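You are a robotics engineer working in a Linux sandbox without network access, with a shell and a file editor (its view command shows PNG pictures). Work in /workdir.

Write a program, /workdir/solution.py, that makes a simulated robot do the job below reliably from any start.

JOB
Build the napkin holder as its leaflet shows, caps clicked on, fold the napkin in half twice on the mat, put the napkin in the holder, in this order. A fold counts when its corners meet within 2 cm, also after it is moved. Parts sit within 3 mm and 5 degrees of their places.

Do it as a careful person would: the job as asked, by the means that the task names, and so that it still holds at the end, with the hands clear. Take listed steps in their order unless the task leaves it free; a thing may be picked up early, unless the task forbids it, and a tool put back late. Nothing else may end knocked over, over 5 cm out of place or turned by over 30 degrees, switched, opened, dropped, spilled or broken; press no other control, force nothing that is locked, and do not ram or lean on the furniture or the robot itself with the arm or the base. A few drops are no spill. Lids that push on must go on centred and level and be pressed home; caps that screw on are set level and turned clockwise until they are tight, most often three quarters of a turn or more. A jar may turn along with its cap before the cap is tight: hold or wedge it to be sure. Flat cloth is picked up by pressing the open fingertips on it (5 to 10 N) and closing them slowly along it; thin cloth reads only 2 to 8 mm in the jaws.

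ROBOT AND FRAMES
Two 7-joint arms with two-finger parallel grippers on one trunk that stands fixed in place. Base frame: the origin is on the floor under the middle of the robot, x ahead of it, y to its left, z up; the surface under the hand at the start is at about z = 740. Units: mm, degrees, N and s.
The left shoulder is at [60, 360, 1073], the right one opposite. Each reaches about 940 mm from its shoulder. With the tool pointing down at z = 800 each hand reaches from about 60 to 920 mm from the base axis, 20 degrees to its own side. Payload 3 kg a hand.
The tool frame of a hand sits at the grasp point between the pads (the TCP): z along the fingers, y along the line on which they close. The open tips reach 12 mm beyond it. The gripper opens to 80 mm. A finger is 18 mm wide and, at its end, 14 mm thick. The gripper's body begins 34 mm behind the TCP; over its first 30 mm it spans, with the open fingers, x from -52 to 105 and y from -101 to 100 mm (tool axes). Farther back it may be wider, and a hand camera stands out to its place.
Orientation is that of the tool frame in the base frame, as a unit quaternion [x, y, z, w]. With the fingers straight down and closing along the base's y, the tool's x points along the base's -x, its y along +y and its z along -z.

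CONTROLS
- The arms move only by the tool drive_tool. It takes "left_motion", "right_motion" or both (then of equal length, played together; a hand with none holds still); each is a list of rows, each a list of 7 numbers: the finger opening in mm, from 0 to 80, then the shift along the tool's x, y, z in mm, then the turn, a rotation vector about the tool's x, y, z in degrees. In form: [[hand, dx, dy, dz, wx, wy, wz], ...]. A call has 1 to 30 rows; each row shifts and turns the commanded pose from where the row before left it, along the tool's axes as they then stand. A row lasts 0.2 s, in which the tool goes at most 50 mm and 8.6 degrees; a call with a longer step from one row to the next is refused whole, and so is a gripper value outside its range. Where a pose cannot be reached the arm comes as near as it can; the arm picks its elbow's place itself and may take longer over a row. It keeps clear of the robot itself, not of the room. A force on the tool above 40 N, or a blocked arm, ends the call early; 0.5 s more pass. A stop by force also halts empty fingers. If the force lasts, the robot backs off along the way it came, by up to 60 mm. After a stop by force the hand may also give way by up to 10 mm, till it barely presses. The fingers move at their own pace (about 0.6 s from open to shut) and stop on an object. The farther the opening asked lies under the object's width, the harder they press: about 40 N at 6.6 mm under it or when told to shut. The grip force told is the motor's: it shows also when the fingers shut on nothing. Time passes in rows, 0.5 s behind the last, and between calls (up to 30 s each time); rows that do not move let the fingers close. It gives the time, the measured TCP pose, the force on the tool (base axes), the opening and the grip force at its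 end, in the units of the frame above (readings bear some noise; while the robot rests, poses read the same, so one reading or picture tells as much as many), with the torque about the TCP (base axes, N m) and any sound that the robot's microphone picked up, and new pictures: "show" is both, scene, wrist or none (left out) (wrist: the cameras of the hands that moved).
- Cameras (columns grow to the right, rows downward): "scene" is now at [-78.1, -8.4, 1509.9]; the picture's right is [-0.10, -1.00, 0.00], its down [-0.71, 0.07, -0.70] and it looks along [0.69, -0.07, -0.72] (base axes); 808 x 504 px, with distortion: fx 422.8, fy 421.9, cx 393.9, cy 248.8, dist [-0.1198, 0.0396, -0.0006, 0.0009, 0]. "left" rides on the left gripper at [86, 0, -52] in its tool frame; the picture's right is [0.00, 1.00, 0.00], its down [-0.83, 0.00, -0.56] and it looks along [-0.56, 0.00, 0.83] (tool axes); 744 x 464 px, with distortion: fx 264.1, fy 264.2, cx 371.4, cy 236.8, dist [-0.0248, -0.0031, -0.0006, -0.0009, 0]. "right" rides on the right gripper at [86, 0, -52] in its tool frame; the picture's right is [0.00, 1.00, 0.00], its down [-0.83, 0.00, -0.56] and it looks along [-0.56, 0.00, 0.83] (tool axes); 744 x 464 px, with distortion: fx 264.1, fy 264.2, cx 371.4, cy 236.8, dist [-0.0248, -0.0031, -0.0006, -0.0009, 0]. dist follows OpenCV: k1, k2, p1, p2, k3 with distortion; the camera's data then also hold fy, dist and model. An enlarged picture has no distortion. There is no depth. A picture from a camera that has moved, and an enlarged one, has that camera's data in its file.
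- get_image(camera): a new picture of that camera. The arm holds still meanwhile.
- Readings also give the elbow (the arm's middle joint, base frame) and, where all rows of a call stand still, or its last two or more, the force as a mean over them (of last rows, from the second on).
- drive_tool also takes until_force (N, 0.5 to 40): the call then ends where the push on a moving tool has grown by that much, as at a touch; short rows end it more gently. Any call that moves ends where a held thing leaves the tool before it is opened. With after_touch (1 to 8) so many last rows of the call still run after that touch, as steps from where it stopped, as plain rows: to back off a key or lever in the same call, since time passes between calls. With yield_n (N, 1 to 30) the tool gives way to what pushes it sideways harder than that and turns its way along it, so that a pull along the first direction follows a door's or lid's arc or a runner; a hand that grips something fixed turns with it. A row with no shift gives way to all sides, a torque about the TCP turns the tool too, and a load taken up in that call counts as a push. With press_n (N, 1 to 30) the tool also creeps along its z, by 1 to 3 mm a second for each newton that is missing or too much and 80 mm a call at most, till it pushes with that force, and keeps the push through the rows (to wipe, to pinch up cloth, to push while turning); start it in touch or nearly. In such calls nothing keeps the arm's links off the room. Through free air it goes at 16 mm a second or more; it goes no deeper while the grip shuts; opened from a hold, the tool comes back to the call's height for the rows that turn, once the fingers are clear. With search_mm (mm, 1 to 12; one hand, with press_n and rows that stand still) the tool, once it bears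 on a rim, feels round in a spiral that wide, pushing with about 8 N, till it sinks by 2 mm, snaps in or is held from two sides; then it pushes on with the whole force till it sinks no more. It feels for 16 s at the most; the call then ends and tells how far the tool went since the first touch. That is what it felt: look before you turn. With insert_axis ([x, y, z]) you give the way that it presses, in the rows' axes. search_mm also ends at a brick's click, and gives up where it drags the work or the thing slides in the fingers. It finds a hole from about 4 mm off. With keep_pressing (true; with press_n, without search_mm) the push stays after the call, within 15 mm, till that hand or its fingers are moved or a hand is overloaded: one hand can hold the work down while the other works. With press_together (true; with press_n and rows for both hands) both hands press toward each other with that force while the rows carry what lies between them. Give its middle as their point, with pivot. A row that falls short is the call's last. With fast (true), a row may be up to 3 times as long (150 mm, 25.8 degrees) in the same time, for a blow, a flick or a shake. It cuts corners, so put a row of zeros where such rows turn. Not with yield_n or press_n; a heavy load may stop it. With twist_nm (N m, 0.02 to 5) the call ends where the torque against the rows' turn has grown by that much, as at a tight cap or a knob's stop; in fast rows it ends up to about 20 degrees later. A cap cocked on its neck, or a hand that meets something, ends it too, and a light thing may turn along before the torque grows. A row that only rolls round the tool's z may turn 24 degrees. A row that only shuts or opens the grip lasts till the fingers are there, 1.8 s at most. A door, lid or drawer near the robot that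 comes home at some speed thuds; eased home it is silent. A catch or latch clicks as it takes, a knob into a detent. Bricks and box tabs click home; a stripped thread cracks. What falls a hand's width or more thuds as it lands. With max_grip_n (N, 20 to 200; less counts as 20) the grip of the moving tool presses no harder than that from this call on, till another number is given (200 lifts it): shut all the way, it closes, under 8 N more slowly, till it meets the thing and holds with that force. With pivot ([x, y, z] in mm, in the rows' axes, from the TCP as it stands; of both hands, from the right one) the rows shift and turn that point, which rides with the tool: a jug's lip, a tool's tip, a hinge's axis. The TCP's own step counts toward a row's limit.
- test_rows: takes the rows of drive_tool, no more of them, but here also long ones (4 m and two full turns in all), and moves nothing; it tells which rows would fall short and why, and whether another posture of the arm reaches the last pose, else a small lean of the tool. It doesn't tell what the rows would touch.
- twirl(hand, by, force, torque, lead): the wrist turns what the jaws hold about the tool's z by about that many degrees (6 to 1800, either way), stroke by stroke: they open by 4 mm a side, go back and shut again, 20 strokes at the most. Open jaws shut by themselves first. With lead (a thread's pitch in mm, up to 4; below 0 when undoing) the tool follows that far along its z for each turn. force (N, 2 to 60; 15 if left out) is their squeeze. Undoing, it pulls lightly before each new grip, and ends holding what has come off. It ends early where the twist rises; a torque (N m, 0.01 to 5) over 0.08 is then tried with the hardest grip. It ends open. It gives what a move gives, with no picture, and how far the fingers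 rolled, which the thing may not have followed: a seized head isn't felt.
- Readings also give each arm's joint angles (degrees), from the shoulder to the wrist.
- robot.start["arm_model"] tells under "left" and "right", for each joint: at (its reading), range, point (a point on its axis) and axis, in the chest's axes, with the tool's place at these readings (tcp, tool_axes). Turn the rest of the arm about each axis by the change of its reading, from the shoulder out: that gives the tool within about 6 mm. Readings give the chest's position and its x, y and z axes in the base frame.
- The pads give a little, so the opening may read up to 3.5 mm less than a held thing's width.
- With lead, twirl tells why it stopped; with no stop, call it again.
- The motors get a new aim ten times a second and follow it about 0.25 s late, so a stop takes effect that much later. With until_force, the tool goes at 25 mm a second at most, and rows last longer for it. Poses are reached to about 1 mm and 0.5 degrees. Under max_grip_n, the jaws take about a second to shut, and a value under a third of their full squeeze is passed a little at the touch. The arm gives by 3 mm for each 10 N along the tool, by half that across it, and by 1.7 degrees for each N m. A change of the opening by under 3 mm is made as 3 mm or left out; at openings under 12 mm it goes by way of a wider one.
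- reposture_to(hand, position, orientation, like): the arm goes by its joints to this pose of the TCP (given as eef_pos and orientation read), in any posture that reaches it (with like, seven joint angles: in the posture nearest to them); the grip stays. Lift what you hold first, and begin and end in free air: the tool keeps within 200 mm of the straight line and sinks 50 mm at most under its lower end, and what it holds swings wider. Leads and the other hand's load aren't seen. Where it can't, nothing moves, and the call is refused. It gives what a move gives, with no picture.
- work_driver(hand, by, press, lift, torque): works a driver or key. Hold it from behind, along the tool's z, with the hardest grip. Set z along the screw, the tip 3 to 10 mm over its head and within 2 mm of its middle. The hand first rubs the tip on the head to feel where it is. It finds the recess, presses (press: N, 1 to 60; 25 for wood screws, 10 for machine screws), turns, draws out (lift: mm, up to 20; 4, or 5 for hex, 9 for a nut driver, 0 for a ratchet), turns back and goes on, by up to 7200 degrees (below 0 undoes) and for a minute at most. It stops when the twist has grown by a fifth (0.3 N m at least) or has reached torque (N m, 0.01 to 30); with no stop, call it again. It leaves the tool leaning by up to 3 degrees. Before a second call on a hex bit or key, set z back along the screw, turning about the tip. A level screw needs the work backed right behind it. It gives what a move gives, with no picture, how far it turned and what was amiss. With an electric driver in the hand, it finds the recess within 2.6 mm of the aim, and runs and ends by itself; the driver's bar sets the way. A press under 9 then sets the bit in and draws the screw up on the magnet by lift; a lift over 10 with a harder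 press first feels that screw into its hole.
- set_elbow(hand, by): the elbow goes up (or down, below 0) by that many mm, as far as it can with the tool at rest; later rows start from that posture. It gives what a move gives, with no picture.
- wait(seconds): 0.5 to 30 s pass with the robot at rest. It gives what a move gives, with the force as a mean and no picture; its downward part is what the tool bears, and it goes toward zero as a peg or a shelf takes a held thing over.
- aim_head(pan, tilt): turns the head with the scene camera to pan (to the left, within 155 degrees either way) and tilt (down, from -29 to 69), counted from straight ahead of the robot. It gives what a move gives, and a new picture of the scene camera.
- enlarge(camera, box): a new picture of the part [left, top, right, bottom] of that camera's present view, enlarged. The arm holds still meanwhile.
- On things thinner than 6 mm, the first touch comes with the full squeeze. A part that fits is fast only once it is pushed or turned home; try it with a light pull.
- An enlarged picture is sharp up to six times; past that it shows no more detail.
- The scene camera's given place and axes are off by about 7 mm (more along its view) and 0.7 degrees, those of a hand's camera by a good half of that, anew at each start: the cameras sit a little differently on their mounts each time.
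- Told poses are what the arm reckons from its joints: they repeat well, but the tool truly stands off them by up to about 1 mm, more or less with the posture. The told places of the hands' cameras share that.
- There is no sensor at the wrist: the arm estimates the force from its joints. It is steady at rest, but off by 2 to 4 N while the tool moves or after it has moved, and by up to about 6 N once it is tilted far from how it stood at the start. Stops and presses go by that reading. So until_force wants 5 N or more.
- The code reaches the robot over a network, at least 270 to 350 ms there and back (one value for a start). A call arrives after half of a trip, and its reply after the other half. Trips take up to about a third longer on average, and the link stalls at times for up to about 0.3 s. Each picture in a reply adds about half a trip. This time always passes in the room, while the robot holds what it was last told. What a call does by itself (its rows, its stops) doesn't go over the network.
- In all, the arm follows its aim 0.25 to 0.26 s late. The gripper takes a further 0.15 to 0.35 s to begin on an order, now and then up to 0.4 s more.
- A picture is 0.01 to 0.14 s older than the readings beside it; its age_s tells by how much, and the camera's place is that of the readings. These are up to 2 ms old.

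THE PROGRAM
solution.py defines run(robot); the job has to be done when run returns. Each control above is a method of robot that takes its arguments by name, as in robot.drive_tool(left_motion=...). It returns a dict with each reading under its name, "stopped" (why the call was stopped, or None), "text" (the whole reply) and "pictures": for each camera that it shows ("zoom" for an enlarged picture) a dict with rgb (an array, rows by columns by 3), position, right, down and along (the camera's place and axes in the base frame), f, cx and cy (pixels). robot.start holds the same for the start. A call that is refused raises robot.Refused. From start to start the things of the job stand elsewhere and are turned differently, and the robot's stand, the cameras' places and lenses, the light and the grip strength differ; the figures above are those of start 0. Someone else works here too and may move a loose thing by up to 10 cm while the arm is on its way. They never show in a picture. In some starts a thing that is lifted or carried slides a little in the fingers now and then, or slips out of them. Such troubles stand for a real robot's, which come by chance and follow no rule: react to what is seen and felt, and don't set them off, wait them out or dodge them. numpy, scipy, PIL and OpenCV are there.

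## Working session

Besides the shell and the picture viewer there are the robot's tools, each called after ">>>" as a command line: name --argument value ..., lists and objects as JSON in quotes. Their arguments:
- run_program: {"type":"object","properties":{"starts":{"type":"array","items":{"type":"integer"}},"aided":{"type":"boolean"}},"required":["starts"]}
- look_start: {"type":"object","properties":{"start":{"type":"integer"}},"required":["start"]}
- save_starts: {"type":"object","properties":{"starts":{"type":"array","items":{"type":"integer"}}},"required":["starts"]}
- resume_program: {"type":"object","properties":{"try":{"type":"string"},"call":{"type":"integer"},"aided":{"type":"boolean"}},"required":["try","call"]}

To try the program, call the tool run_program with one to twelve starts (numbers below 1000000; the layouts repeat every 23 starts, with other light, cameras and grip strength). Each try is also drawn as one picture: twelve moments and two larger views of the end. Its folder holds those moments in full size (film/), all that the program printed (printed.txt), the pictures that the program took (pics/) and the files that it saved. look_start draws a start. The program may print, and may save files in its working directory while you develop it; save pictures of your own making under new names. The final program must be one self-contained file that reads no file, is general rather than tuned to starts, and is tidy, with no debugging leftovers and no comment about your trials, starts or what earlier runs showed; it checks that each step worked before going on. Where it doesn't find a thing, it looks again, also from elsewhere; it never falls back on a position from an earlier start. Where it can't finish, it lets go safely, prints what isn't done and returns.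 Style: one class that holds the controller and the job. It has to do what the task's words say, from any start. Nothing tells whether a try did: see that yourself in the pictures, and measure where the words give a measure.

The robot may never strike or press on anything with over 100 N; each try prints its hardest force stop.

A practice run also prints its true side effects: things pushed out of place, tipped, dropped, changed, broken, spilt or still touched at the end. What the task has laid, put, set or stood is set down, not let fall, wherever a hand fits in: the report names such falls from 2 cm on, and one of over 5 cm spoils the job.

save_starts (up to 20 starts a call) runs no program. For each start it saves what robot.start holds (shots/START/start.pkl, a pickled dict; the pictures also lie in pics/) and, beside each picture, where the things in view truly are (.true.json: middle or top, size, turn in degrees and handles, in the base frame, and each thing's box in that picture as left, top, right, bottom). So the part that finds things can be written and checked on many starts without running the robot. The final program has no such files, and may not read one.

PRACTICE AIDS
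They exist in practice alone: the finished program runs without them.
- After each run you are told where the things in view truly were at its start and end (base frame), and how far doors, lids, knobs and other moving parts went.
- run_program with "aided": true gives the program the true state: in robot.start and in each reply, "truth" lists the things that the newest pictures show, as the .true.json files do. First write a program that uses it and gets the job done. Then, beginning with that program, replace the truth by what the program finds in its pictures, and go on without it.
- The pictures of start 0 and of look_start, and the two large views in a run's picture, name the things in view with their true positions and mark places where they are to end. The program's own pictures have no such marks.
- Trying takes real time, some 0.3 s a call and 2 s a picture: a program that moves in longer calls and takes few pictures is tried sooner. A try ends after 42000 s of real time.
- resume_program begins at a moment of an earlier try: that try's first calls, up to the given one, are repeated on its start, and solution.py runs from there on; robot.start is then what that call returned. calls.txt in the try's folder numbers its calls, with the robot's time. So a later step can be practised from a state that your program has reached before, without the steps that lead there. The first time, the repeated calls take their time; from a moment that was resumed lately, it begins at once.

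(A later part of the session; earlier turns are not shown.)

```bash
cd /workdir && cat src/25_models.py src/27_find.py
```

```text
# ---------------------------------------------------------------- shapes

def finger_boxes(opening):
    gap = opening / 2
    return [box(np.eye(4), x, (side * gap, side * (gap + thick)), z) for side in (1, -1)
            for x, thick, z in (((-9, 9), 14, (2, 12)), ((-10, 10), 20, (-13, 2)), ((-11, 11), 26, (-34, -13)))]


def hand_boxes(opening):
    """Fingers, body, camera and wrist in the tool's frame."""
    origin = np.eye(4)
    camera = frame((90, 0, -63), turn((0, -34, 0)))
    return finger_boxes(opening) + [
        box(origin, (-22, 22), (-101, 101), (-60, -34)), box(origin, (-32, 32), (-104, 104), (-100, -60)),
        box(origin, (-52, 0), (-18, 18), (-80, -41)), box(camera, (-15, 15), (-22, 22), (-14, 14)),
        box(origin, (0, 85), (-15, 15), (-95, -62)), box(origin, (-46, 46), (-46, 46), (-260, -100))]


def grown(boxes, margin):
    return [(middle, half + margin) for middle, half in boxes]


ENDS = (np.eye(4), frame((0, 0, 0), spin(180)))


def post_frame(corner):
    """A post's place on the holder, with x and y pointing outward."""
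    return frame((0, 0, 0), spin(90 * corner)) @ frame((POST_AT, POST_AT, 0))


def slot_frame(side):
    """Where a seated panel stands on the holder, with x along it."""
    return frame((0, 0, 0), spin(90 * side)) @ frame((POST_AT, 0, FLOOR), spin(90))


def prism_edges(pose, corners, bottom, top):
    ring = list(zip(corners, corners[1:] + corners[:1]))
    edges = [((*a, z), (*b, z)) for a, b in ring for z in (bottom, top)] + [((*a, bottom), (*a, top)) for a in corners]
    return [apply(pose, edge) for edge in edges]


def rectangle(x, y):
    return [(x, y), (-x, y), (-x, -y), (x, -y)]


def panel_box(pose):
    return box(pose, (-PANEL_HALF, PANEL_HALF), (-PANEL_THICK / 2, PANEL_THICK / 2), (0, PANEL_HIGH))


def cap_box(pose):
    return box(pose, (-CAP_RADIUS, CAP_RADIUS), (-CAP_RADIUS, CAP_RADIUS), (0, CAP_HIGH))


def cap_frame(corner):
    return post_frame(corner) @ frame((0, 0, POST_TOP))


def holder_boxes():
    boxes = [box(np.eye(4), (-BASE_HALF, BASE_HALF), (-BASE_HALF, BASE_HALF), (0, FLOOR))]
    for corner in range(4):
        boxes += [box(post_frame(corner), x, y, (0, POST_TOP)) for x, y in (
            ((-6, 12), (-6, 12)), ((-12, 0), (3.5, 12)), ((3.5, 12), (-12, 0)), ((-12, -3.5), (-12, -3.5)))]
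        boxes.append(box(post_frame(corner), (-2.7, 2.7), (-2.7, 2.7), (0, PEG_TOP)))
    return boxes


def edge_outline(edges, solids, covers=()):
    """An outline function for straight edges: eye -> visible points and their directions."""
    points, directions = [], []
    for a, b in edges:
        length = norm(b - a)
        count = max(1, round(length ** 0.7 / 1.3))
        points += [a + (b - a) * t for t in np.linspace(1.5, length - 1.5, count + 2)[1:-1] / length]
        directions += [unit(b - a)] * count
    points, directions = np.array(points), np.array(directions)
    blockers = grown(solids, -0.15) + list(covers)

    def outline(eye):
        visible = ~hidden(blockers, eye, points)
        return points[visible], directions[visible]
    return outline


def holder_outline(sides=(), corners=()):
    """The holder's edges that show with panels on these sides and caps on these corners."""
    post = [(12, 12), (-12, 12), (-12, 3.5), (-6, 3.5), (-6, -3.5), (-12, -3.5),
            (-12, -12), (-3.5, -12), (-3.5, -6), (3.5, -6), (3.5, -12), (12, -12)]
    edges, inner = [], POST_AT - POST_HALF
    for k in range(4):
        edges += [edge for edge in prism_edges(post_frame(k), post, FLOOR, POST_TOP) if edge[:, 2].max() > FLOOR]
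        side = frame((0, 0, 0), spin(90 * k))
        edges += [apply(side, [(BASE_HALF, -half, z), (BASE_HALF, half, z)]) for half, z in ((BASE_HALF, 0), (inner, FLOOR))]
    for k, y in itertools.product(sides, (-PANEL_THICK / 2, PANEL_THICK / 2)):
        edges.append(apply(slot_frame(k), [(-inner, y, PANEL_HIGH + 0.01), (inner, y, PANEL_HIGH + 0.01)]))
    covers = grown([panel_box(slot_frame(k)) for k in sides], (0.7, 0.7, 0)) + [cap_box(cap_frame(k)) for k in corners]
    return edge_outline(edges, holder_boxes(), covers)


def panel_outline(whole=False):
    """The edges of a panel's top face, or of all of it; the short ones count four times."""
    edges = prism_edges(np.eye(4), rectangle(PANEL_HALF, PANEL_THICK / 2), 0, PANEL_HIGH)
    edges = [edge for edge in edges if whole or edge[:, 2].min() > 0]
    return edge_outline(edges + [edge for edge in edges if norm(edge[1] - edge[0]) < 10] * 3, [panel_box(np.eye(4))])


def pad_outline(opening):
    """The tip and the back of the dark pads, on the camera's side of the fingers."""
    edges = []
    for side in (1, -1):
        corner = vec(8.9, side * (opening / 2 + 9.3), 9.2)
        edges += [np.array([corner, corner - (0, 0, 14)]), np.array([corner, corner - (0, side * 9, 0)])] * 6
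    return edge_outline(edges, [])


def cap_outline(eye):
    """A cap's silhouette: a short cylinder under a dome."""
    rings = [(CAP_RADIUS, z) for z in np.linspace(0, CAP_SIDE, 5)[:-1]]
    rings += [(CAP_RADIUS * c, CAP_SIDE + (CAP_HIGH - CAP_SIDE) * s) for c, s, _ in map(heading, range(0, 91, 6))]
    circle = np.array([heading(a) for a in range(0, 360, 6)])
    points = np.concatenate([circle * radius + (0, 0, z) for radius, z in rings])
    axes = Rotation.align_vectors([unit(vec(0, 0, 10) - eye)], [(0, 0, 1)])[0].as_matrix()
    local = (points - eye) @ axes
    hull = points[cv2.convexHull(np.float32(local[:, :2] / local[:, 2:] * 1000), returnPoints=False)[:, 0]]
    hull = np.vstack([hull, hull[:1]])
    along = np.r_[0, np.cumsum(norm(np.diff(hull, axis=0)))]
    even = np.stack([np.interp(np.linspace(0, along[-1], 61)[:-1], along, hull[:, k]) for k in range(3)], -1)
    return even, unit(np.roll(even, -1, 0) - np.roll(even, 1, 0))


# ---------------------------------------------------------------- fitting shapes to pictures

def edge_profiles(view, outline, pose, reach):
    """Along the normals of a shape's visible outline: how sharply the colour changes within `reach` pixels.
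    `pose` is the shape's place in the camera's frame."""
    points, directions = outline(inverse(pose)[:3, 3])
    pixels = project(view, apply(pose, points), np.eye(4))
    tangents = project(view, apply(pose, points + 0.5 * directions), np.eye(4)) - pixels
    usable = inside(view, pixels, 4) & (norm(tangents) > 0.05) & (norm(tangents) < 10)
    usable[usable] = view['covered'][tuple(np.round(pixels[usable, ::-1]).astype(int).T)] < 0.5
    points, pixels, tangents = points[usable], pixels[usable], unit(tangents[usable])
    normals = tangents[:, ::-1] * (1, -1)
    offsets = np.arange(-reach, reach + 0.1, 0.5)
    if not len(points):
        return points, pixels, normals, offsets, np.zeros((0, len(offsets)))
    lines = pixels[:, None] + normals[:, None] * np.r_[-reach - 0.5, offsets, reach + 0.5][:, None]
    colours = sum(sample(view['smooth'], lines + tangents[:, None] * k) for k in (-1, 0, 1)) / 3
    return points, pixels, normals, offsets, norm(colours[:, 2:] - colours[:, :-2])


def normal_shifts(view, place, params, points, normals):
    """How far each point moves along its normal, in pixels, per unit of each parameter."""
    here = project(view, apply(place(view, params), points), np.eye(4))
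    return np.stack([((project(view, apply(place(view, params + step), points), np.eye(4)) - here) * normals).sum(1) / 0.01
                     for step in np.eye(len(params)) * 0.01], -1)


def sweep(view, outline, place, params, spans):
    """The best of a grid of parameters within the spans, by the edges that the outline then lies on."""
    points, _, normals, offsets, edges = edge_profiles(view, outline, place(view, params), 40)
    if len(points) < 10:
        return params
    edges = ndimage.maximum_filter1d(np.tanh(edges / 15), 3, axis=1)
    shifts = normal_shifts(view, place, params, points, normals)
    counts = np.clip(np.ceil(spans * np.percentile(np.abs(shifts), 80, axis=0) / 2), 0, 8).astype(int)
    grid = np.array(list(itertools.product(*(np.linspace(-s, s, 2 * n + 1) * (n > 0) for s, n in zip(spans, counts)))))
    index = np.clip(np.round((grid @ shifts.T - offsets[0]) * 2), 0, len(offsets) - 1).astype(int)
    return params + grid[edges[np.arange(len(points)), index].sum(1).argmax()]


def fit(sightings, params, prior, spread):
    """Moves outlines onto the edges in pictures. A sighting is (view, outline, place), where place(view, params)
    gives the outline's pose in the camera's frame; the parameters are expected within `spread` of `prior`.
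    Returns the parameters and, for the worst sighting, the share of its outline that lies on an edge."""
    params, spread = np.array(params, float), np.array(spread, float)
    for width in (3, 2.5, 2, 1.5, 1.2, 1, 1, 1):
        rows, targets, support = [np.diag(1 / spread)], [(prior - params) / spread], []
        for view, outline, place in sightings:
            points, _, normals, offsets, edges = edge_profiles(view, outline, place(view, params), np.ceil(2 * width) + 1)
            if len(points) < 10:
                return params, 0.0
            crest = np.zeros_like(edges)
            crest[:, 1:-1] = edges[:, 1:-1] * (edges[:, 1:-1] >= np.maximum(edges[:, :-2], edges[:, 2:]))
            best = np.clip((np.sqrt(crest) * np.exp(-(offsets / width) ** 2 / 4)).argmax(1), 1, len(offsets) - 2)
            before, top, after = (edges[np.arange(len(best)), best + k] for k in (-1, 0, 1))
            offset = offsets[best] + np.clip(0.25 * (after - before) / (2 * top - before - after + 1e-6), -0.5, 0.5)
            weight = np.clip((top - 4) / 10, 0, 1) / (1 + (2 * offset / width) ** 2)
            rows.append(normal_shifts(view, place, params, points, normals) * weight[:, None])
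            targets.append(offset * weight)
            support.append(np.mean((top > 5) & (np.abs(offset) < 1.2)))
        params = params + np.linalg.lstsq(np.vstack(rows), np.concatenate(targets), rcond=None)[0]
    return params, min(support)


def upright(params):
    """The pose of a thing that stands level: x, y, z and yaw."""
    return frame(params[:3], spin(params[3]))


def levelled(pose, z):
    return frame(at(pose[:3, 3], z), spin(yaw_of(pose)))


def track(view, outline, pose, spans, tilt=0.0):
    """Finds a thing near this pose, within these spans of x, y, z and yaw in its own axes.
    Returns its pose and the share of its outline that the picture bears out."""
    def place(view, step):
        return inverse(view['camera']) @ nudged(pose, step)
    spans = vec(*spans[:3], 0, 0, spans[3])
    step = sweep(view, outline, place, np.zeros(6), spans)
    step = sweep(view, outline, place, step, spans / 3)
    spread = spans / 2 + (0, 0, 0, tilt, tilt, 0) + 1e-3
    step, support = fit([(view, outline, place)], step, step * (1, 1, 0, 0, 0, 1), spread)
    return nudged(pose, step), support


def calibrate(view, holder, outline):
    """Where a hand's camera truly sits, from a view of the holder that also shows the pads.
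    Returns the correction to the camera's pose, the holder's pose and the support."""
    def on_holder(view, params):
        return inverse(nudged(view['camera'], params[:6])) @ holder @ upright(params[6:])

    def on_tool(view, params):
        return inverse(nudged(view['camera'], params[:6])) @ view['tool']

    def mount_for(xy):
        return np.r_[at(xy, TABLE - holder[2, 3]) @ view['camera'][:3, :3], 0, 0, 0]

    holder, _ = track(view, outline, holder, (20, 20, 16, 4))
    bare, pads = dict(view, covered=view['covered'] * 0), pad_outline(view['opening'])
    xy = sweep(bare, pads, lambda view, xy: on_tool(view, mount_for(xy)), np.zeros(2), vec(10, 10))
    params = np.r_[mount_for(xy), np.zeros(4)]
    holder = raised(shifted(holder, at(xy, 0)), TABLE)
    params, support = fit([(view, outline, on_holder), (bare, pads, on_tool)], params, np.zeros(10),
                          (4, 4, 8, 0.5, 0.5, 0.5, 20, 20, 2, 5))
    return params[:6], holder @ upright(params[6:]), support


# ---------------------------------------------------------------- finding things

def bar_kernel(length, width, yaw, step, offset=(0, 0), radius=None):
    """A filter that averages over a turned rectangle of a plan."""
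    cells = np.arange(-round((radius or length * 0.75) / step), round((radius or length * 0.75) / step) + 1) * step
    local = np.stack(np.broadcast_arrays(cells[:, None], cells[None]), -1) @ spin(yaw)[:2, :2] - offset
    weight = np.clip((vec(length, width) / 2 - np.abs(local)) / step + 0.5, 0, 1).prod(-1)
    return np.float32(weight / weight.sum())


def smooth(image, kernel):
    return cv2.filter2D(np.float32(image), -1, kernel, borderType=cv2.BORDER_CONSTANT)


def find_square(places, within, around, side, yaws, least):
    """The pose of the square on a plan that gathers most of one score within it and of another around it."""
    step, best = norm(places[1, 0] - places[0, 0]), (least, None)
    for yaw in yaws:
        inner, outer = (bar_kernel(size, size, yaw, step, radius=0.85 * side) for size in (side, side + 40))
        ring = np.maximum(outer - inner * outer.max() / inner.max(), 0)
        score = smooth(within, inner) + smooth(around, ring / ring.sum())
        index = np.unravel_index(score.argmax(), score.shape)
        best = max(best, (score[index], frame(at(places[index], TABLE), spin(yaw))), key=lambda pair: pair[0])
    return best[1]


def find_holder(view):
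    """The wooden square of the holder's base, roughly, or None."""
    places, tint, seen = plan(view, TABLE + FLOOR, (600, -100), (330, 620), 5)
    wood, ground = has_colour(tint, 'wood') & seen, has_colour(tint, 'table', 'mat') & seen
    return find_square(places, wood * 1.0 - ground, ground * 0.5 - wood, 2 * BASE_HALF, range(-45, 45, 3), 0.35)


def find_mat(view):
    """The mat, which the napkin may cover in part, or None."""
    places, tint, seen = plan(view, TABLE, (700, 200), (380, 560), 4)
    mat, table = has_colour(tint, 'mat') & seen, has_colour(tint, 'table') & seen
    return find_square(places, mat * 2.0 - table, table * 0.5 - mat, 2 * MAT_HALF, range(-6, 7, 2), 0.4)


def napkin_plan(view, middle, half):
    """The places of a plan of the view, which of them the napkin covers, and which of them are seen."""
    places, tint, seen = plan(view, TABLE + 2, middle, half, 1.5)
    labels, count = ndimage.label(ndimage.binary_opening(has_colour(tint, 'white', 'check', 'blue') & seen, iterations=3))
    checks = np.bincount(labels[has_colour(tint, 'check')], minlength=count + 2)[1:]
    return places, ndimage.binary_fill_holes(labels == 1 + checks.argmax()) & (checks.max() > 200), seen


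def sides_of(corners):
    return zip(corners, np.roll(corners, -1, 0))


def find_napkin(view, middle, half):
    """The four corners of the napkin's outline, counterclockwise, and the share of its rim that lies on
    straight sides between them. None if the view doesn't show all four sides."""
    places, cloth, seen = napkin_plan(view, middle, half)
    rim = places[cloth & ~ndimage.binary_erosion(cloth) & ndimage.binary_erosion(seen, iterations=6)]
    if len(rim) < 100:
        return None
    corners = np.c_[cv2.boxPoints(cv2.minAreaRect(np.float32(rim[:, :2]))), np.full(4, TABLE)]
    for tolerance in (25, 12, 6, 4):
        lines, straight = [], np.zeros(len(rim), bool)
        for a, b in sides_of(corners):
            along, aside, _ = apply(inverse(frame(a, spin(bearing(b - a)))), rim).T
            straight |= np.abs(aside) < tolerance
            near = rim[(np.abs(aside) < tolerance) & (along > tolerance) & (along < norm(b - a) - tolerance)]
            if len(near) < 15:
                return None
            dx, dy, x, y = cv2.fitLine(np.float32(near[:, :2]), cv2.DIST_L1, 0, 0.01, 0.01).ravel()
            lines.append(np.cross((x, y, 1), (dx, dy, 0)))
        meetings = np.cross(np.roll(lines, 1, 0), lines)
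        corners[:, :2] = meetings[:, :2] / meetings[:, 2:]
    return corners, straight.mean()


def napkin_lies_at(view, corners):
    """Whether each side of the napkin that lies near a hand's camera is where these corners put it."""
    places, cloth, seen = napkin_plan(view, corners.mean(0)[:2], 260)
    depths = np.array([(places - a) @ heading(bearing(b - a) + 90) for a, b in sides_of(corners)])
    depth = depths.min(0)
    local = apply(inverse(frame(at(view['tool'][:3, 3], TABLE), spin(yaw_of(view['tool'])))), places)
    band = seen & (np.abs(depth) > 7) & (np.abs(depth) < 19) & (norm(local) < 200) & (local[..., 0] > -90)
    sides = [band & (depths.argmin(0) == side) for side in range(4)]
    return all(np.mean(cloth[side] == (depth[side] > 0)) > 0.72 for side in sides if side.sum() > 500)


def cloth_at(view, place, xs, ys):
    """Whether the napkin shows at each point of a grid in a frame on the table."""
    points = apply(place, np.stack(np.broadcast_arrays(xs[:, None], ys[None], 1.5), -1))
    return has_colour(sample(view['tint'], project(view, points)), 'white', 'check', 'blue')


def edge_offset(view, place, reach):
    """How far along a frame's x axis the napkin's edge lies, if it is within this reach. Else None."""
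    xs = np.arange(reach, -reach, -0.5)
    cloth = cloth_at(view, place, xs, np.arange(-10, 11, 2))
    agreement = np.cumsum(1 - 2 * cloth, axis=0) + cloth.sum(0)
    clear = (agreement.max(0) > 0.85 * len(xs)) & cloth[-4] & ~cloth[4]
    return np.median(xs[agreement.argmax(0)][clear]) - 0.25 if clear.mean() > 0.5 else None


def room_under_arch(view):
    """How much of the table shows between the jaws under a raised edge of the napkin, in square mm."""
    under = frame(at(view['tool'][:3, 3], TABLE), spin(yaw_of(view['tool'])))
    return (~cloth_at(view, under, np.arange(-14, -3, 0.5) + AT_EDGE, np.arange(-10, 10, 0.5))).sum() / 4


def grain_runs_along_x(view, holder):
    cells = np.arange(-80.0, 81, 2)
    floor = apply(holder, np.stack(np.broadcast_arrays(cells[:, None], cells[None], FLOOR), -1))
    shade = cv2.GaussianBlur(sample(view['tint'], project(view, floor))[..., 2], (0, 0), 1.5)
    return np.abs(np.diff(shade.mean(0))).mean() > np.abs(np.diff(shade.mean(1))).mean()


def find_panels(view, colour, middle, half):
    """Rough poses of the panels of one colour that stand in the rack: long, thin, bright strips."""
    step = 1.5
    places, tint, seen = plan(view, TABLE + RACK_FLOOR + PANEL_HIGH, middle, half, step)
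    light = np.exp(tint[..., 2] - np.median(tint[..., 2][seen])) if seen.any() else seen * 0.0
    image = np.float32(np.where(has_colour(tint, colour), light, 0.4 * np.minimum(light, 1.2)) * seen)
    size = max(image.shape)
    best, best_yaw = np.zeros(image.shape, np.float32), np.zeros(image.shape)
    for yaw in np.arange(-90, 90, 1.5):
        to_turned = cv2.getRotationMatrix2D((image.shape[1] / 2, image.shape[0] / 2), -yaw, 1)
        to_turned[:, 2] += (size - vec(*image.shape[::-1])) / 2
        turned = cv2.blur(cv2.warpAffine(image, to_turned, (size, size)), (3, 1))
        ridge = np.clip(turned - np.maximum(np.roll(turned, 5, 1), np.roll(turned, -5, 1)), -0.2, 0.5)
        quarter = cv2.blur(ridge, (1, 33))
        score = cv2.blur(ridge, (1, 137)) / 2 + np.min([np.roll(quarter, k, 0) for k in (-50, -17, 17, 50)], 0) / 2
        score = cv2.warpAffine(score, to_turned, image.shape[::-1], flags=cv2.INTER_LINEAR | cv2.WARP_INVERSE_MAP)
        best_yaw[score > best] = yaw
        best = np.maximum(best, score)
    found = []
    for index in peaks(best, 0.16, 4):
        pose = frame(at(places[index], TABLE + RACK_FLOOR), spin(best_yaw[index]))
        if all(np.any(np.abs(apply(inverse(other), pose[:3, 3])[:2]) > (150, 22)) for other in found):
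            found.append(pose)
    return found


def coloured_volumes(views, colour, middle):
    """The clouds of places that show this colour from every side that they are seen from, largest first."""
    grid = at(middle, TABLE) + np.stack(np.mgrid[-260:260:4, -260:260:4, -40:110:4], -1)
    votes = np.zeros(grid.shape[:3])
    for view in views:
        pixels = project(view, grid.reshape(len(grid), -1, 3))
        coloured = ndimage.binary_closing(has_colour(view['tint'], colour), iterations=5)
        seen = inside(view, pixels) & (sample(view['covered'], pixels) < 0.5)
        votes += (seen * np.where(sample(np.float32(coloured), pixels) > 0.3, 1, -9)).reshape(votes.shape)
    labels, _ = ndimage.label(votes > 1)
    sizes = np.bincount(labels.ravel())[1:]
    return [grid[labels == k + 1] for k in np.argsort(-sizes)[:6] if sizes[k] > 200]


def find_fallen_panel(views, colour, middle):
    """The pose of a panel however it lies, from views of it from several sides, or None."""
    outline, best = panel_outline(whole=True), (0.6, None)
    for cloud in coloured_volumes(views, colour, middle):
        along = np.linalg.eigh(np.cov(cloud.T))[1][:, -1]
        ends = np.percentile((cloud - cloud.mean(0)) @ along, (1, 99))
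        if not 130 < ends[1] - ends[0] < 280:
            continue
        axes = spin(bearing(along)) @ turn((0, -np.degrees(np.arcsin(along[2])), 0))
        for roll, shift in itertools.product(range(-90, 90, 22), {ends[0] + 100, ends[1] - 100}):
            guess = frame(cloud.mean(0) + shift * along, axes @ turn((roll, 0, 0)))

            def place(view, step):
                return inverse(view['camera']) @ nudged(guess, step) @ frame((0, 0, -PANEL_HIGH / 2))
            step = np.zeros(6)
            for _ in range(2):
                step, support = fit([(view, outline, place) for view in views], step, step, (10, 10, 10, 10, 3, 3))
            best = max(best, (support, nudged(guess, step)), key=lambda pair: pair[0])
    if best[1] is None:
        return None
    flat = abs(best[1][2, 1]) > 0.7
    upside_down = scarf_is_low(views, best[1]) if flat and colour == 'blue' else best[1][2, 2] < 0
    return best[1] @ frame((0, 0, 0), turn((180 * upside_down, 0, 0))) @ frame((0, 0, -PANEL_HIGH / 2))


def scarf_is_low(views, middle):
    """Whether the penguin's red scarf shows below the middle of the lettered panel that lies at this pose."""
    face = np.sign(middle[2, 1]) * PANEL_THICK / 2
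    patch = apply(middle, [[(x, face, z) for x in range(-7, 8)] for z in (-8, -7, -6, -5, 5, 6, 7, 8)])
    redness = sum(sample(view['tint'], project(view, patch)) @ (1, -1, 0) for view in views)
    return redness[:4].sum() > redness[4:].sum()


def find_caps(view, middle, half):
    """Rough places of round white things of a cap's size on the table."""
    step = 1.5
    places, tint, seen = plan(view, TABLE + CAP_HIGH / 2, middle, half, step)
    white = has_colour(tint, 'white', 'check') & seen
    cells = np.arange(-16, 17) * step
    radius = np.hypot(cells[:, None], cells[None])
    core, ring = np.float32(radius < 9), np.float32((radius > 16) & (radius < 22))
    score = smooth(white, core / core.sum()) - smooth(white | ~seen, ring / ring.sum())
    score = cv2.GaussianBlur(score, (0, 0), 1.5)
    return [places[index] for index in peaks(score, 0.4, 18 / step)]


def find_leaflet(view, beyond):
    """The foot of what stands behind the work, as a frame with x pointing away from the robot, or None."""
    step = 2
    places, tint, seen = plan(view, TABLE, (beyond[0] + 170, beyond[1]), (170, 200), step)
    standing = ndimage.minimum_filter1d(~has_colour(tint, 'table', 'mat') & seen, 25, axis=0, origin=-12)
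    first = standing.argmax(0)
    columns = np.flatnonzero(standing.any(0) & has_colour(tint[first - 4, np.arange(len(first))], 'table') & (first > 4))
    feet = places[first[columns], columns]
    if len(feet) < 30:
        return None
    feet = feet[np.abs(feet[:, 0] - np.median(feet[:, 0])) < 6]
    if len(feet) < 20:
        return None
    slope = np.clip(np.polyfit(feet[:, 1], feet[:, 0], 1)[0], -0.05, 0.05)
    return frame(feet.mean(0), spin(-np.degrees(slope)))


def panel_colour(view, pose):
    """Whether the top of the panel at this pose is blue or white; None if neither."""
    strip = apply(pose, [[(x, 0, PANEL_HIGH) for x in np.linspace(-95, 95, 40)]])
    pixels = project(view, strip)
    seen = inside(view, pixels, 2) & (sample(view['covered'], pixels) < 0.5)
    tint = sample(view['tint'], pixels)[seen]
    return next((name for name in ('blue', 'white') if len(tint) > 8 and has_colour(tint, name).mean() > 0.6), None)


def stands_out_white(view, pose):
    """How much whiter it is within a cap's outline than just around it."""
    rim = project(view, apply(pose, cap_outline(apply(inverse(pose), view['camera'][:3, 3]))[0]))
    rings = rim.mean(0) + (rim - rim.mean(0)) * vec(0.3, 0.7, 1.3, 1.5)[:, None, None]
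    white = has_colour(sample(view['tint'], rings), 'white', 'check')
    return white[:2].mean() - white[2:].mean() if inside(view, rim).all() else 0.0
```

```bash
cd /workdir && cat src/28_arm.py src/30_job.py
```

```text
# ---------------------------------------------------------------- the arms

def shoulder(hand):
    return vec(60, 360 * SIDE[hand], 1073)


def stretch(hand, pose):
    """The distance from the shoulder to the wrist joint with the tool at this pose."""
    fingers = pose[:3, 2]
    back = shoulder(hand) - pose[:3, 3] + 207 * fingers
    return norm(back - 88 * unit(back - (back @ fingers) * fingers))


def twist(hand, pose):
    """How far the wrist's last joint is from the middle of its range at this pose."""
    return wrap(SIDE[hand] * (yaw_and_lean(pose)[0] - bearing(pose[:3, 3] - shoulder(hand))) + 45)


def strain(hand, pose):
    """A cost that grows as the arm nears its limits."""
    length, turned = stretch(hand, pose), abs(twist(hand, pose))
    if length > MOST_STRETCH or turned > MOST_TWIST:
        return np.inf
    return (max(0, length - 660, 320 - length) / 12) ** 2 + (max(0, turned - 100) / 20) ** 2 + length / 500


def within_reach(hand, pose):
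    """The pose, drawn in toward the shoulder as far as needed."""
    while stretch(hand, pose) > MOST_STRETCH - 15:
        pose = shifted(pose, 5 * unit(at(shoulder(hand) - pose[:3, 3], 0)))
    return pose


def leaning(hand, point, yaw):
    """The tool at this point and yaw, leaning no more than the arm needs to reach it."""
    toward = bearing(point - shoulder(hand))
    return next((pose for pose in (tool(point, yaw, lean, toward) for lean in range(30))
                 if stretch(hand, pose) < MOST_STRETCH - 8), tool(point, yaw, 30, toward))


def way_point(hand, pose):
    """A pose as seven numbers that can be blended: position, yaw within the wrist's range, lean."""
    yaw = bearing(pose[:3, 3] - shoulder(hand)) + SIDE[hand] * (twist(hand, pose) - 45)
    return np.r_[pose[:3, 3], yaw, yaw_and_lean(pose)[1]]


def motion_rows(points, openings):
    """The rows of drive_tool that lead through these way points."""
    poses = [frame(p[:3], turn(p[4:]) @ spin(p[3]) @ DOWN) for p in points]
    steps = [inverse(a) @ b for a, b in zip(poses, poses[1:])]
    return [np.r_[opening, step[:3, 3], rotvec_of(step[:3, :3])].tolist() for opening, step in zip(openings, steps)]


def misfit(one, other):
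    """Distance and angle between two poses."""
    step = inverse(one) @ other
    return norm(step[:3, 3]), norm(rotvec_of(step[:3, :3]))


def surface_points(boxes):
    points = [np.zeros((0, 3))]
    for middle, half in boxes:
        axes = [np.linspace(-h, h, 2 + int(h / 4)) for h in half]
        grid = np.stack(np.meshgrid(*axes), -1).reshape(-1, 3)
        points.append(apply(middle, grid[(np.abs(grid) > half - 1e-6).any(1)]))
    return np.concatenate(points)


@functools.lru_cache(maxsize=None)
def room_around_hand(opening):
    """The distance to the hand on a 4 mm grid in the tool's frame, and where that grid begins."""
    grid = np.stack(np.mgrid[-80:133:4, -128:129:4, -260:41:4], -1)
    return distance_to_boxes(hand_boxes(opening), grid.reshape(-1, 3)).reshape(grid.shape[:3]), grid[0, 0, 0]


def crowding(pose, opening, obstacles):
    """A cost that grows as the hand at this pose nears the obstacles."""
    distances, origin = room_around_hand(opening)
    room = ndimage.map_coordinates(distances, ((apply(inverse(pose), obstacles) - origin) / 4).T, order=1, cval=99).min(initial=99)
    return np.inf if room < 2 else (max(0, 14 - room) / 3) ** 2


def cheapest(options, extra_cost, enough=12):
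    """Of (cost, option) pairs, the one that costs least with its extra cost. That is only worked out
    where it can matter, and only till there are enough workable options."""
    best = (np.inf, None)
    for cost, option in sorted(options, key=lambda pair: pair[0]):
        if cost >= best[0] or not enough:
            break
        cost += extra_cost(option)
        enough -= cost < np.inf
        best = min(best, (cost, option), key=lambda pair: pair[0])
    return best


def hand_pair(grip, half, height, ahead=0.0):
    """The tools on either side of a frame on the table, with their cameras outward. One that leans stands higher."""
    poses = {}
    for hand in HANDS:
        pose = leaning(hand, apply(grip, (ahead, SIDE[hand] * half, height)), yaw_of(grip) - 90 * SIDE[hand])
        poses[hand] = shifted(pose, (0, 0, 0.4 * norm(yaw_and_lean(pose)[1]) * (height < 50)))
    return poses


def pair_distance(grip, half, ahead=0.0):
    """How far from its shoulder the farther hand of such a pair is."""
    return max(norm((apply(grip, (ahead, SIDE[hand] * half, 0)) - shoulder(hand))[:2]) for hand in HANDS)


def arms_cost(poses):
    """A cost that grows as the wrists and forearms, taken as discs seen from above, near each other."""
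    along, inward, radii = vec((0, 0, 50), (-88, 0, 55), (-88, 85, 45), (-200, 70, 40), (-300, 0, 60)).T
    discs = []
    for hand, pose in poses.items():
        flange = at(pose[:3, 3] - 207 * pose[:3, 2], 0)
        forearm = frame(flange, spin(bearing(flange - shoulder(hand)) - SIDE[hand] * 20))
        discs.append(apply(forearm, np.c_[along, -SIDE[hand] * inward, 0 * along]))
    room = (norm(discs[0][:, None] - discs[1]) - radii[:, None] - radii).min()
    return np.inf if room < 0 else (max(0, 30 - room) / 8) ** 2


def pair_cost(poses, opening, obstacles):
    return arms_cost(poses) + sum(crowding(pose, opening, obstacles) + strain(hand, pose) / 10 + (norm(yaw_and_lean(pose)[1]) / 12) ** 2
                                  for hand, pose in poses.items())


def path_cost(release, way, path, half, obstacles):
    """The cost of the worst station as a pair of hands lays the napkin down and opens."""
    return max(pair_cost(hand_pair(release, half, height, way * ahead), 4 if ahead > 0 else 30, obstacles) for ahead, height in path)


def cloth_outline(release, way, half, far=SPAN[1]):
    """About where the napkin lies once it is released."""
    corners = ((SPAN[0], -1), (far, -1), (far, 1), (SPAN[0], 1))
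    return apply(release, [(way * ahead, way * side * (half + INSET), 0) for ahead, side in corners])


# ---------------------------------------------------------------- the job

class Trouble(Exception):
    """A step didn't work."""


class Misfit(Trouble):
    """A part is still held, but doesn't sit in the fingers as it should or doesn't go in."""


class NapkinJob:
    def __init__(self, robot):
        self.robot = robot
        self.reading = dict(robot.start)
        self.grip = dict.fromkeys(HANDS, 80.0)
        self.mount = {}
        self.cast = dict.fromkeys(HANDS + ('scene',), np.zeros(2))
        self.holder = self.leaflet = self.rack = self.mat = self.napkin = None
        self.seated, self.capped, self.clicked = set(), set(), set()
        self.loose_panels, self.loose_caps, self.not_caps = [], [], []
        self.held, self.snaps = {}, 0
        self.folds, self.stowed = 0, False
        self.crease = self.open_side = np.zeros(3)

    # ------------------------------------------------------------ moving

    def call(self, control, **arguments):
        reply = getattr(self.robot, control)(**arguments)
        self.reading.update(reply)
        self.snaps += 'snap' in str(reply.get('heard'))
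        return reply

    def pose(self, hand):
        return frame(self.reading[hand + '_eef_pos'], Rotation.from_quat(self.reading[hand + '_orientation']).as_matrix())

    def width(self, hand):
        return self.reading[hand + '_width']

    def drive(self, ways, step=40.0, opening=None, **options):
        """Moves the hands in step with each other through their lists of poses, and the jaws to `opening` meanwhile."""
        points = {hand: [way_point(hand, self.pose(hand))] for hand in ways}
        count = 0
        for goals in zip(*ways.values()):
            legs = {hand: way_point(hand, goal) - points[hand][-1] for hand, goal in zip(ways, goals)}
            rows = 1 + int(max(max(norm(leg[:3]) / step, (abs(leg[3]) + norm(leg[4:])) / 8) for leg in legs.values()))
            for hand, leg in legs.items():
                points[hand] += [points[hand][-1] + leg * k / rows for k in range(1, rows + 1)]
            count += rows
        openings = {hand: np.linspace(self.grip[hand], self.grip[hand] if opening is None else opening, count + 1)[1:] for hand in ways}
        self.grip.update({hand: float(openings[hand][-1]) for hand in ways})
        for first in range(0, count, 30):
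            motions = {hand + '_motion': motion_rows(points[hand][first:first + 31], openings[hand][first:]) for hand in ways}
            reply = self.call('drive_tool', **motions, **options)
            if reply['stopped']:
                break
        return reply

    def move(self, ways, step=40.0, tolerance=4.0, **options):
        """Like drive, but the hands have to get there. Cloth that only settles in the jaws doesn't stop them."""
        for _ in range(3):
            stopped = self.drive(ways, step, **options)['stopped']
            if stopped and not ('left the tool' in stopped and self.holds_cloth()):
                raise Trouble(f'a move was stopped: {stopped}')
            misfits = np.max([[misfit(self.pose(hand), goal) for goal in way] for hand, way in ways.items()], axis=0)
            ways = {hand: way[misfits[:, 0].argmin() if stopped else -1:] for hand, way in ways.items()}
            if misfits[-1].max() < tolerance:
                return
        if np.any(misfits[-1] > (tolerance + 4, tolerance + 2)):
            raise Trouble('a hand fell short of its goal')

    def travel(self, goals, **options):
        """Takes the hands up, across and down to their goals."""
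        ways = {}
        for hand, goal in goals.items():
            start = self.pose(hand)
            low = TRAVEL if norm(start[:2, 3] - goal[:2, 3]) > 30 or misfit(start, goal)[1] > 10 else 0
            ways[hand] = [raised(start, max(start[2, 3], low)), raised(goal, max(goal[2, 3], low)), goal]
        self.move(ways, **options)

    def hold_still(self, hands, rows=1, **options):
        return self.call('drive_tool', **{hand + '_motion': [[self.grip[hand]] + [0] * 6] * rows for hand in hands}, **options)

    def set_grip(self, hands, opening):
        self.grip.update(dict.fromkeys(hands, float(opening)))
        self.hold_still(hands, 2)

    def rise(self, hands, z=HOVER):
        """Draws the hands straight up, slowly at first."""
        low = [hand for hand in hands if self.pose(hand)[2, 3] < z - 5]
        if low:
            self.move({hand: [raised(self.pose(hand), z)] for hand in low}, step=15)

    def swing_elbow(self, hand, swing):
        """Gives the arm a posture with the upper arm turned outward by about this angle; the tool ends where it is."""
        angles, pose = self.reading[hand + '_joint angles'], self.pose(hand)
        if angles[1] < 0 or not -20 < angles[2] - swing < 40:
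            inward = -SIDE[hand] * bearing(pose[:3, 3] - shoulder(hand))
            like = (inward - 0.7 * swing, 35, swing, angles[3], -0.6 * swing, angles[5], twist(hand, pose) - 45 + 0.4 * swing)
            self.call('reposture_to', hand=hand, position=self.reading[hand + '_eef_pos'],
                      orientation=self.reading[hand + '_orientation'], like=[float(angle) for angle in like])

    def park(self, *hands):
        rests = {hand: tool((480, 700 * SIDE[hand], 1020), 0) for hand in hands}
        away = {hand: rest for hand, rest in rests.items() if misfit(self.pose(hand), rest)[0] > 20}
        if away:
            self.travel(away)
        for hand in away:
            self.swing_elbow(hand, 15)

    def make_room_for(self, hand):
        self.park(*(other for other in HANDS if other != hand))

    # ------------------------------------------------------------ looking

    def look(self, camera):
        picture = self.call('get_image', camera=camera)['pictures'][camera]
        tint = tints(picture['rgb'])
        self.cast[camera] = colour_cast(tint, self.cast[camera])
        tint[..., :2] -= self.cast[camera]
        view = dict(picture, tint=tint, smooth=cv2.GaussianBlur(np.float32(picture['rgb']), (0, 0), 0.6),
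                    camera=nudged(camera_pose(picture), self.mount.get(camera, np.zeros(6))),
                    covered=np.zeros(tint.shape[:2], np.float32))
        if camera == 'scene':
            return view
        view.update(tool=self.pose(camera), opening=self.width(camera))
        view = masked(view, moved_boxes(view['tool'], grown(hand_boxes(0)[6:7], 4)))
        view['body'] = view['covered']
        return masked(view, moved_boxes(view['tool'], grown(finger_boxes(view['opening']), 4)))

    def views(self, hand, point, yaw=0.0, heights=(930, 1060)):
        """Views of a place from above, then from higher up and from either side."""
        self.make_room_for(hand)
        for aside, z in [(0, z) for z in heights] + [(130, heights[-1]), (-130, heights[-1])]:
            place = at(point, z) + spin(yaw) @ (0.3 * (865 - z), aside, 0)
            self.travel({hand: within_reach(hand, tool(place, yaw))})
            yield self.look(hand)

    def overviews(self):
        """Views of the table from the head, with the hands out of the way."""
        self.park(*HANDS)
        for pan, tilt in ((0, 47), (-22, 50), (22, 50), (0, 60)):
            self.call('aim_head', pan=pan, tilt=tilt)
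            yield self.look('scene')

    def track_holder(self, view, spans=(8, 8, 2, 0.4)):
        """The holder's pose in this view if it is about where it was, else None."""
        pose, support = track(view, holder_outline(self.seated, self.capped), self.holder, spans, tilt=0.3)
        if support < 0.72:
            return None
        self.holder = levelled(pose, TABLE)
        return frame(pose[:3, 3], self.holder[:3, :3])

    def spot_holder(self, view):
        """Takes the holder's rough place from a view that shows it anywhere."""
        rough = find_holder(view)
        if rough is not None:
            before = 0 if self.holder is None else yaw_of(self.holder)
            self.holder = frame(rough[:3, 3], spin(before + wrap(yaw_of(rough) - before, 90)))
        return rough is not None

    def measure_holder(self, hand):
        """Looks at the holder from above; the first time, this also calibrates the hand's camera."""
        self.make_room_for(hand)
        for attempt in range(5):
            if self.holder is None or attempt in (2, 4):
                if not any(self.spot_holder(view) for view in self.overviews()):
                    break
            yaw = wrap(yaw_of(self.holder), 90)
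            view = next(self.views(hand, self.holder[:3, 3], yaw, heights=(930 if attempt != 1 else 1000,)))
            if hand in self.mount and self.track_holder(view, (8, 8, 2, 2)) is not None:
                return view
            if not self.spot_holder(view):
                continue
            if hand in self.mount:
                if self.track_holder(view, (20, 20, 2, 4)) is not None:
                    return view
                continue
            mount, pose, support = calibrate(view, self.holder, holder_outline(self.seated, self.capped))
            if support > 0.75 and norm(pose[:2, 3] - view['tool'][:2, 3]) < 180:
                self.mount[hand], self.holder = mount, levelled(pose, TABLE)
                return dict(view, camera=nudged(view['camera'], mount))
        raise Trouble("the holder isn't found")

    def built_boxes(self):
        """The holder with what is on it so far."""
        parts = [panel_box(slot_frame(side)) for side in self.seated] + [cap_box(cap_frame(k)) for k in self.capped]
        return moved_boxes(self.holder, holder_boxes() + parts)

    def obstacles(self, but=None, above=TABLE):
        """Points on everything over this height that the hands have to keep clear of."""
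        boxes = self.built_boxes()
        boxes += [panel_box(pose) for _, pose in self.loose_panels if pose is not but]
        boxes += [cap_box(pose) for pose in self.loose_caps if pose is not but]
        if self.leaflet is not None:
            boxes.append(box(self.leaflet @ frame((-3, 0, 0), turn((0, 27, 0))), (0, 1), (-500, 400), (0, 200)))
        points = surface_points(boxes)
        return points[points[:, 2] > above + 1]

    def ground(self, place):
        """The point on the table or on the holder's floor at this place."""
        return at(place, TABLE + FLOOR * (np.abs(apply(inverse(self.holder), place)[:2]).max() < BASE_HALF))

    def survey(self):
        """Finds the holder, which way its grain runs, and the leaflet that stands behind it."""
        for hand in HANDS:
            view = self.measure_holder(hand)
        if not grain_runs_along_x(view, self.holder):
            self.holder = self.holder @ frame((0, 0, 0), spin(90))
        self.see_caps()

    def see_panels(self, view):
        """Lists the panels that stand in the rack, as this view shows them."""
        view = masked(view, grown(self.built_boxes(), 3))
        found = []
        for colour in ('blue', 'white'):
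            for rough in find_panels(view, colour, view['tool'][:2, 3], 260)[:5]:
                pose, support = track(view, panel_outline(), rough, (8, 3, 1, 2))
                if support > 0.85 and panel_colour(view, pose) == colour:
                    found.append((colour, levelled(pose, TABLE + RACK_FLOOR)))
        self.loose_panels = found

    def panels_in_rack(self, colour, wanted):
        """Looks till it sees so many panels of this colour in the rack, and for the rack too if need be."""
        for attempt in range(2):
            if self.rack is None or attempt:
                near = self.holder[:2, 3] - (0, 200)
                spotted = (find_panels(masked(view, grown(self.built_boxes(), 25)), colour, near, (250, 300))
                           for view in self.overviews())
                self.rack = next((poses[0][:3, 3] for poses in spotted if poses), at(near, TABLE))
            for view in self.views('right', self.rack, heights=(910, 1000)):
                self.see_panels(view)
                panels = [pose for name, pose in self.loose_panels if name == colour]
                if len(panels) >= wanted:
                    self.rack = np.mean([pose[:3, 3] for _, pose in self.loose_panels], axis=0)
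                    return panels
        return panels

    def find_stray(self, colour):
        """The pose of a panel that is neither in the rack nor in its slots, from views all round several places."""
        known = grown(self.built_boxes()[1:] + [panel_box(pose) for _, pose in self.loose_panels], 2)
        for shift in ((0, -60, 0), (0, -260, 0), (-170, -100, 0), (0, 140, 0), (170, -100, 0)):
            place = self.holder[:3, 3] + shift
            yaws = bearing(place - shoulder('right')) + vec(-70, 45, 160)
            views = [masked(next(self.views('right', place, yaw, heights=(1030,))), known) for yaw in yaws]
            panel = find_fallen_panel(views, colour, place)
            if panel is not None:
                return panel
        return None

    def caps_in(self, view, middle, half):
        """The caps that stand on the table or on the holder's floor in this part of a view."""
        view = masked(view, grown(self.built_boxes()[1:], 1))
        found = []
        for rough in find_caps(view, middle, half):
            pose, support = track(view, cap_outline, frame(self.ground(rough)), (6, 6, 0.3, 0))
            pose = frame(self.ground(pose[:3, 3]))
            if all(norm(pose[:3, 3] - place) > 15 for place in self.not_caps):
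                found.append((support + stands_out_white(view, pose), pose))
        return distinct([pose for score, pose in sorted(found, key=lambda pair: -pair[0]) if score > 1.62], 15)

    def see_caps(self):
        """Lists the loose caps, and notes where the leaflet stands."""
        middle, wanted = self.holder[:3, 3] + (130, 0, 0), 4 - len(self.capped)
        self.loose_caps = []
        for view in self.views('right', middle, heights=(950, 1040)):
            leaflet = find_leaflet(view, middle)
            self.leaflet = self.leaflet if leaflet is None else leaflet
            self.loose_caps = distinct(self.loose_caps + self.caps_in(view, middle[:2] - (50, 0), (280, 400)), 15)[:wanted]
            if len(self.loose_caps) == wanted and self.leaflet is not None:
                return

    # ------------------------------------------------------------ handling parts

    def pick(self, hand, part, locate, grasp, opening, widths):
        """Takes the part that stands at this pose. `locate(view, pose)` gives its pose in a close view,
        `grasp` is the tool's pose on the part, and `widths` what the jaws should then read."""
        self.make_room_for(hand)
        self.grip[hand] = float(opening)
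        for _ in range(4):
            self.travel({hand: raised(part @ grasp, HOVER)})
            part = locate(self.look(hand), part)
            if misfit(self.pose(hand), raised(part @ grasp, HOVER))[0] < 6:
                break
        else:
            raise Trouble("the part doesn't stay where it is")
        goal = part @ grasp
        self.move({hand: [raised(goal, 822)]}, step=10, tolerance=1.5)
        self.move({hand: [goal]}, step=10, tolerance=1.5, until_force=9)
        self.take(hand, part, widths)
        self.rise([hand], 850)

    def take(self, hand, part, widths):
        """Shuts the jaws on the part at this pose, which should read between these widths."""
        opening, held = self.grip[hand], inverse(self.pose(hand)) @ part
        self.set_grip([hand], 0)
        if not widths[0] < self.width(hand) < widths[1]:
            self.set_grip([hand], opening)
            raise Trouble('the jaws missed the part')
        self.held[hand] = held

    def set_down(self, hand):
        """Lowers the held part till it bears on the middle of the holder's floor, askew to the walls. Returns its pose."""
        self.rise([hand], TRAVEL)
        grasp = inverse(self.held[hand])
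        stances = [frame((0, 0, FLOOR), spin(side + skew)) @ grasp for side in range(0, 360, 90) for skew in (-25, 25)]
        stance = min(stances, key=lambda pose: strain(hand, self.holder @ pose) + misfit(self.pose(hand), self.holder @ pose)[1] / 100)
        for _ in range(3):
            goal = self.holder @ stance
            self.travel({hand: shifted(goal, (0, 0, 100))})
            if self.track_holder(self.look(hand), (8, 8, 2, 2)) is None:
                self.measure_holder(hand)
            if misfit(goal, self.holder @ stance)[0] < 10:
                break
        self.move({hand: [shifted(goal, (0, 0, 45))]}, step=15)
        self.drive({hand: [shifted(goal, (0, 0, -8))]}, step=3, until_force=10)
        return goal @ self.held[hand]

    def line_up(self, hand, shape, above, locate_held=None):
        """Brings the held part to the pose `above` on the holder, by pictures that show both.
        Returns the holder's pose as the last picture shows it."""
        hover = 30
        for _ in range(10):
            self.travel({hand: shifted(self.holder @ above, (0, 0, hover)) @ inverse(self.held[hand])}, step=40 if hover else 12)
            view = self.look(hand)
            if locate_held:
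                self.held[hand] = inverse(view['tool']) @ locate_held(view, view['tool'] @ self.held[hand])
            view = masked(view, grown([shape(view['tool'] @ self.held[hand])], 1))
            holder = self.track_holder(view) if hover else self.track_holder(view, (2.5, 2.5, 1, 0.2))
            if holder is None:
                self.rise([hand], TRAVEL)
                self.measure_holder(hand)
                hover = 30
            elif hover:
                hover = 0
            else:
                return holder
        raise Misfit("the part can't be lined up with the holder")

    def settle(self, hand, goal, tolerance):
        """Corrects the tool till it stands this close to the goal, sideways."""
        for _ in range(6):
            if norm(self.pose(hand)[:2, 3] - goal[:2, 3]) < tolerance:
                break
            self.drive({hand: [goal]}, step=10)

    def loosen(self, hand, opening):
        """Takes the load off the tool, then opens the jaws."""
        for _ in range(4):
            push = self.reading[hand + '_contact_force'][2]
            if push < 5:
                break
            self.drive({hand: [shifted(self.pose(hand), (0, 0, 0.3 * push))]}, step=2)
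        self.set_grip([hand], opening)
        del self.held[hand]

    def let_go(self, hand):
        self.loosen(hand, self.width(hand) + 14)
        self.rise([hand], 850)

    def free_hands(self):
        """Sets down whatever the hands still hold, and lifts them clear."""
        for hand in list(self.held):
            try:
                if self.width(hand) > 3:
                    self.set_down(hand)
                    self.let_go(hand)
            except Trouble as trouble:
                print(trouble)
        self.held.clear()
        holding = [hand for hand in HANDS if self.grip[hand] < 3 and self.width(hand) > 1 and self.reading[hand + '_finger_force'] > 1.2]
        if holding:
            self.drive({hand: [raised(self.pose(hand), TABLE + 24)] for hand in holding}, step=12, until_force=10)
            self.set_grip(holding, 36)
        self.rise(HANDS, TRAVEL)

    def persist(self, step, done, tries):
        """Repeats a step till it is done."""
        for _ in range(tries):
            if done():
                return
            try:
                step()
            except (Trouble, self.robot.Refused) as trouble:
                print(trouble)
                self.free_hands()
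        if not done():
            raise Trouble('a step failed again and again')
```

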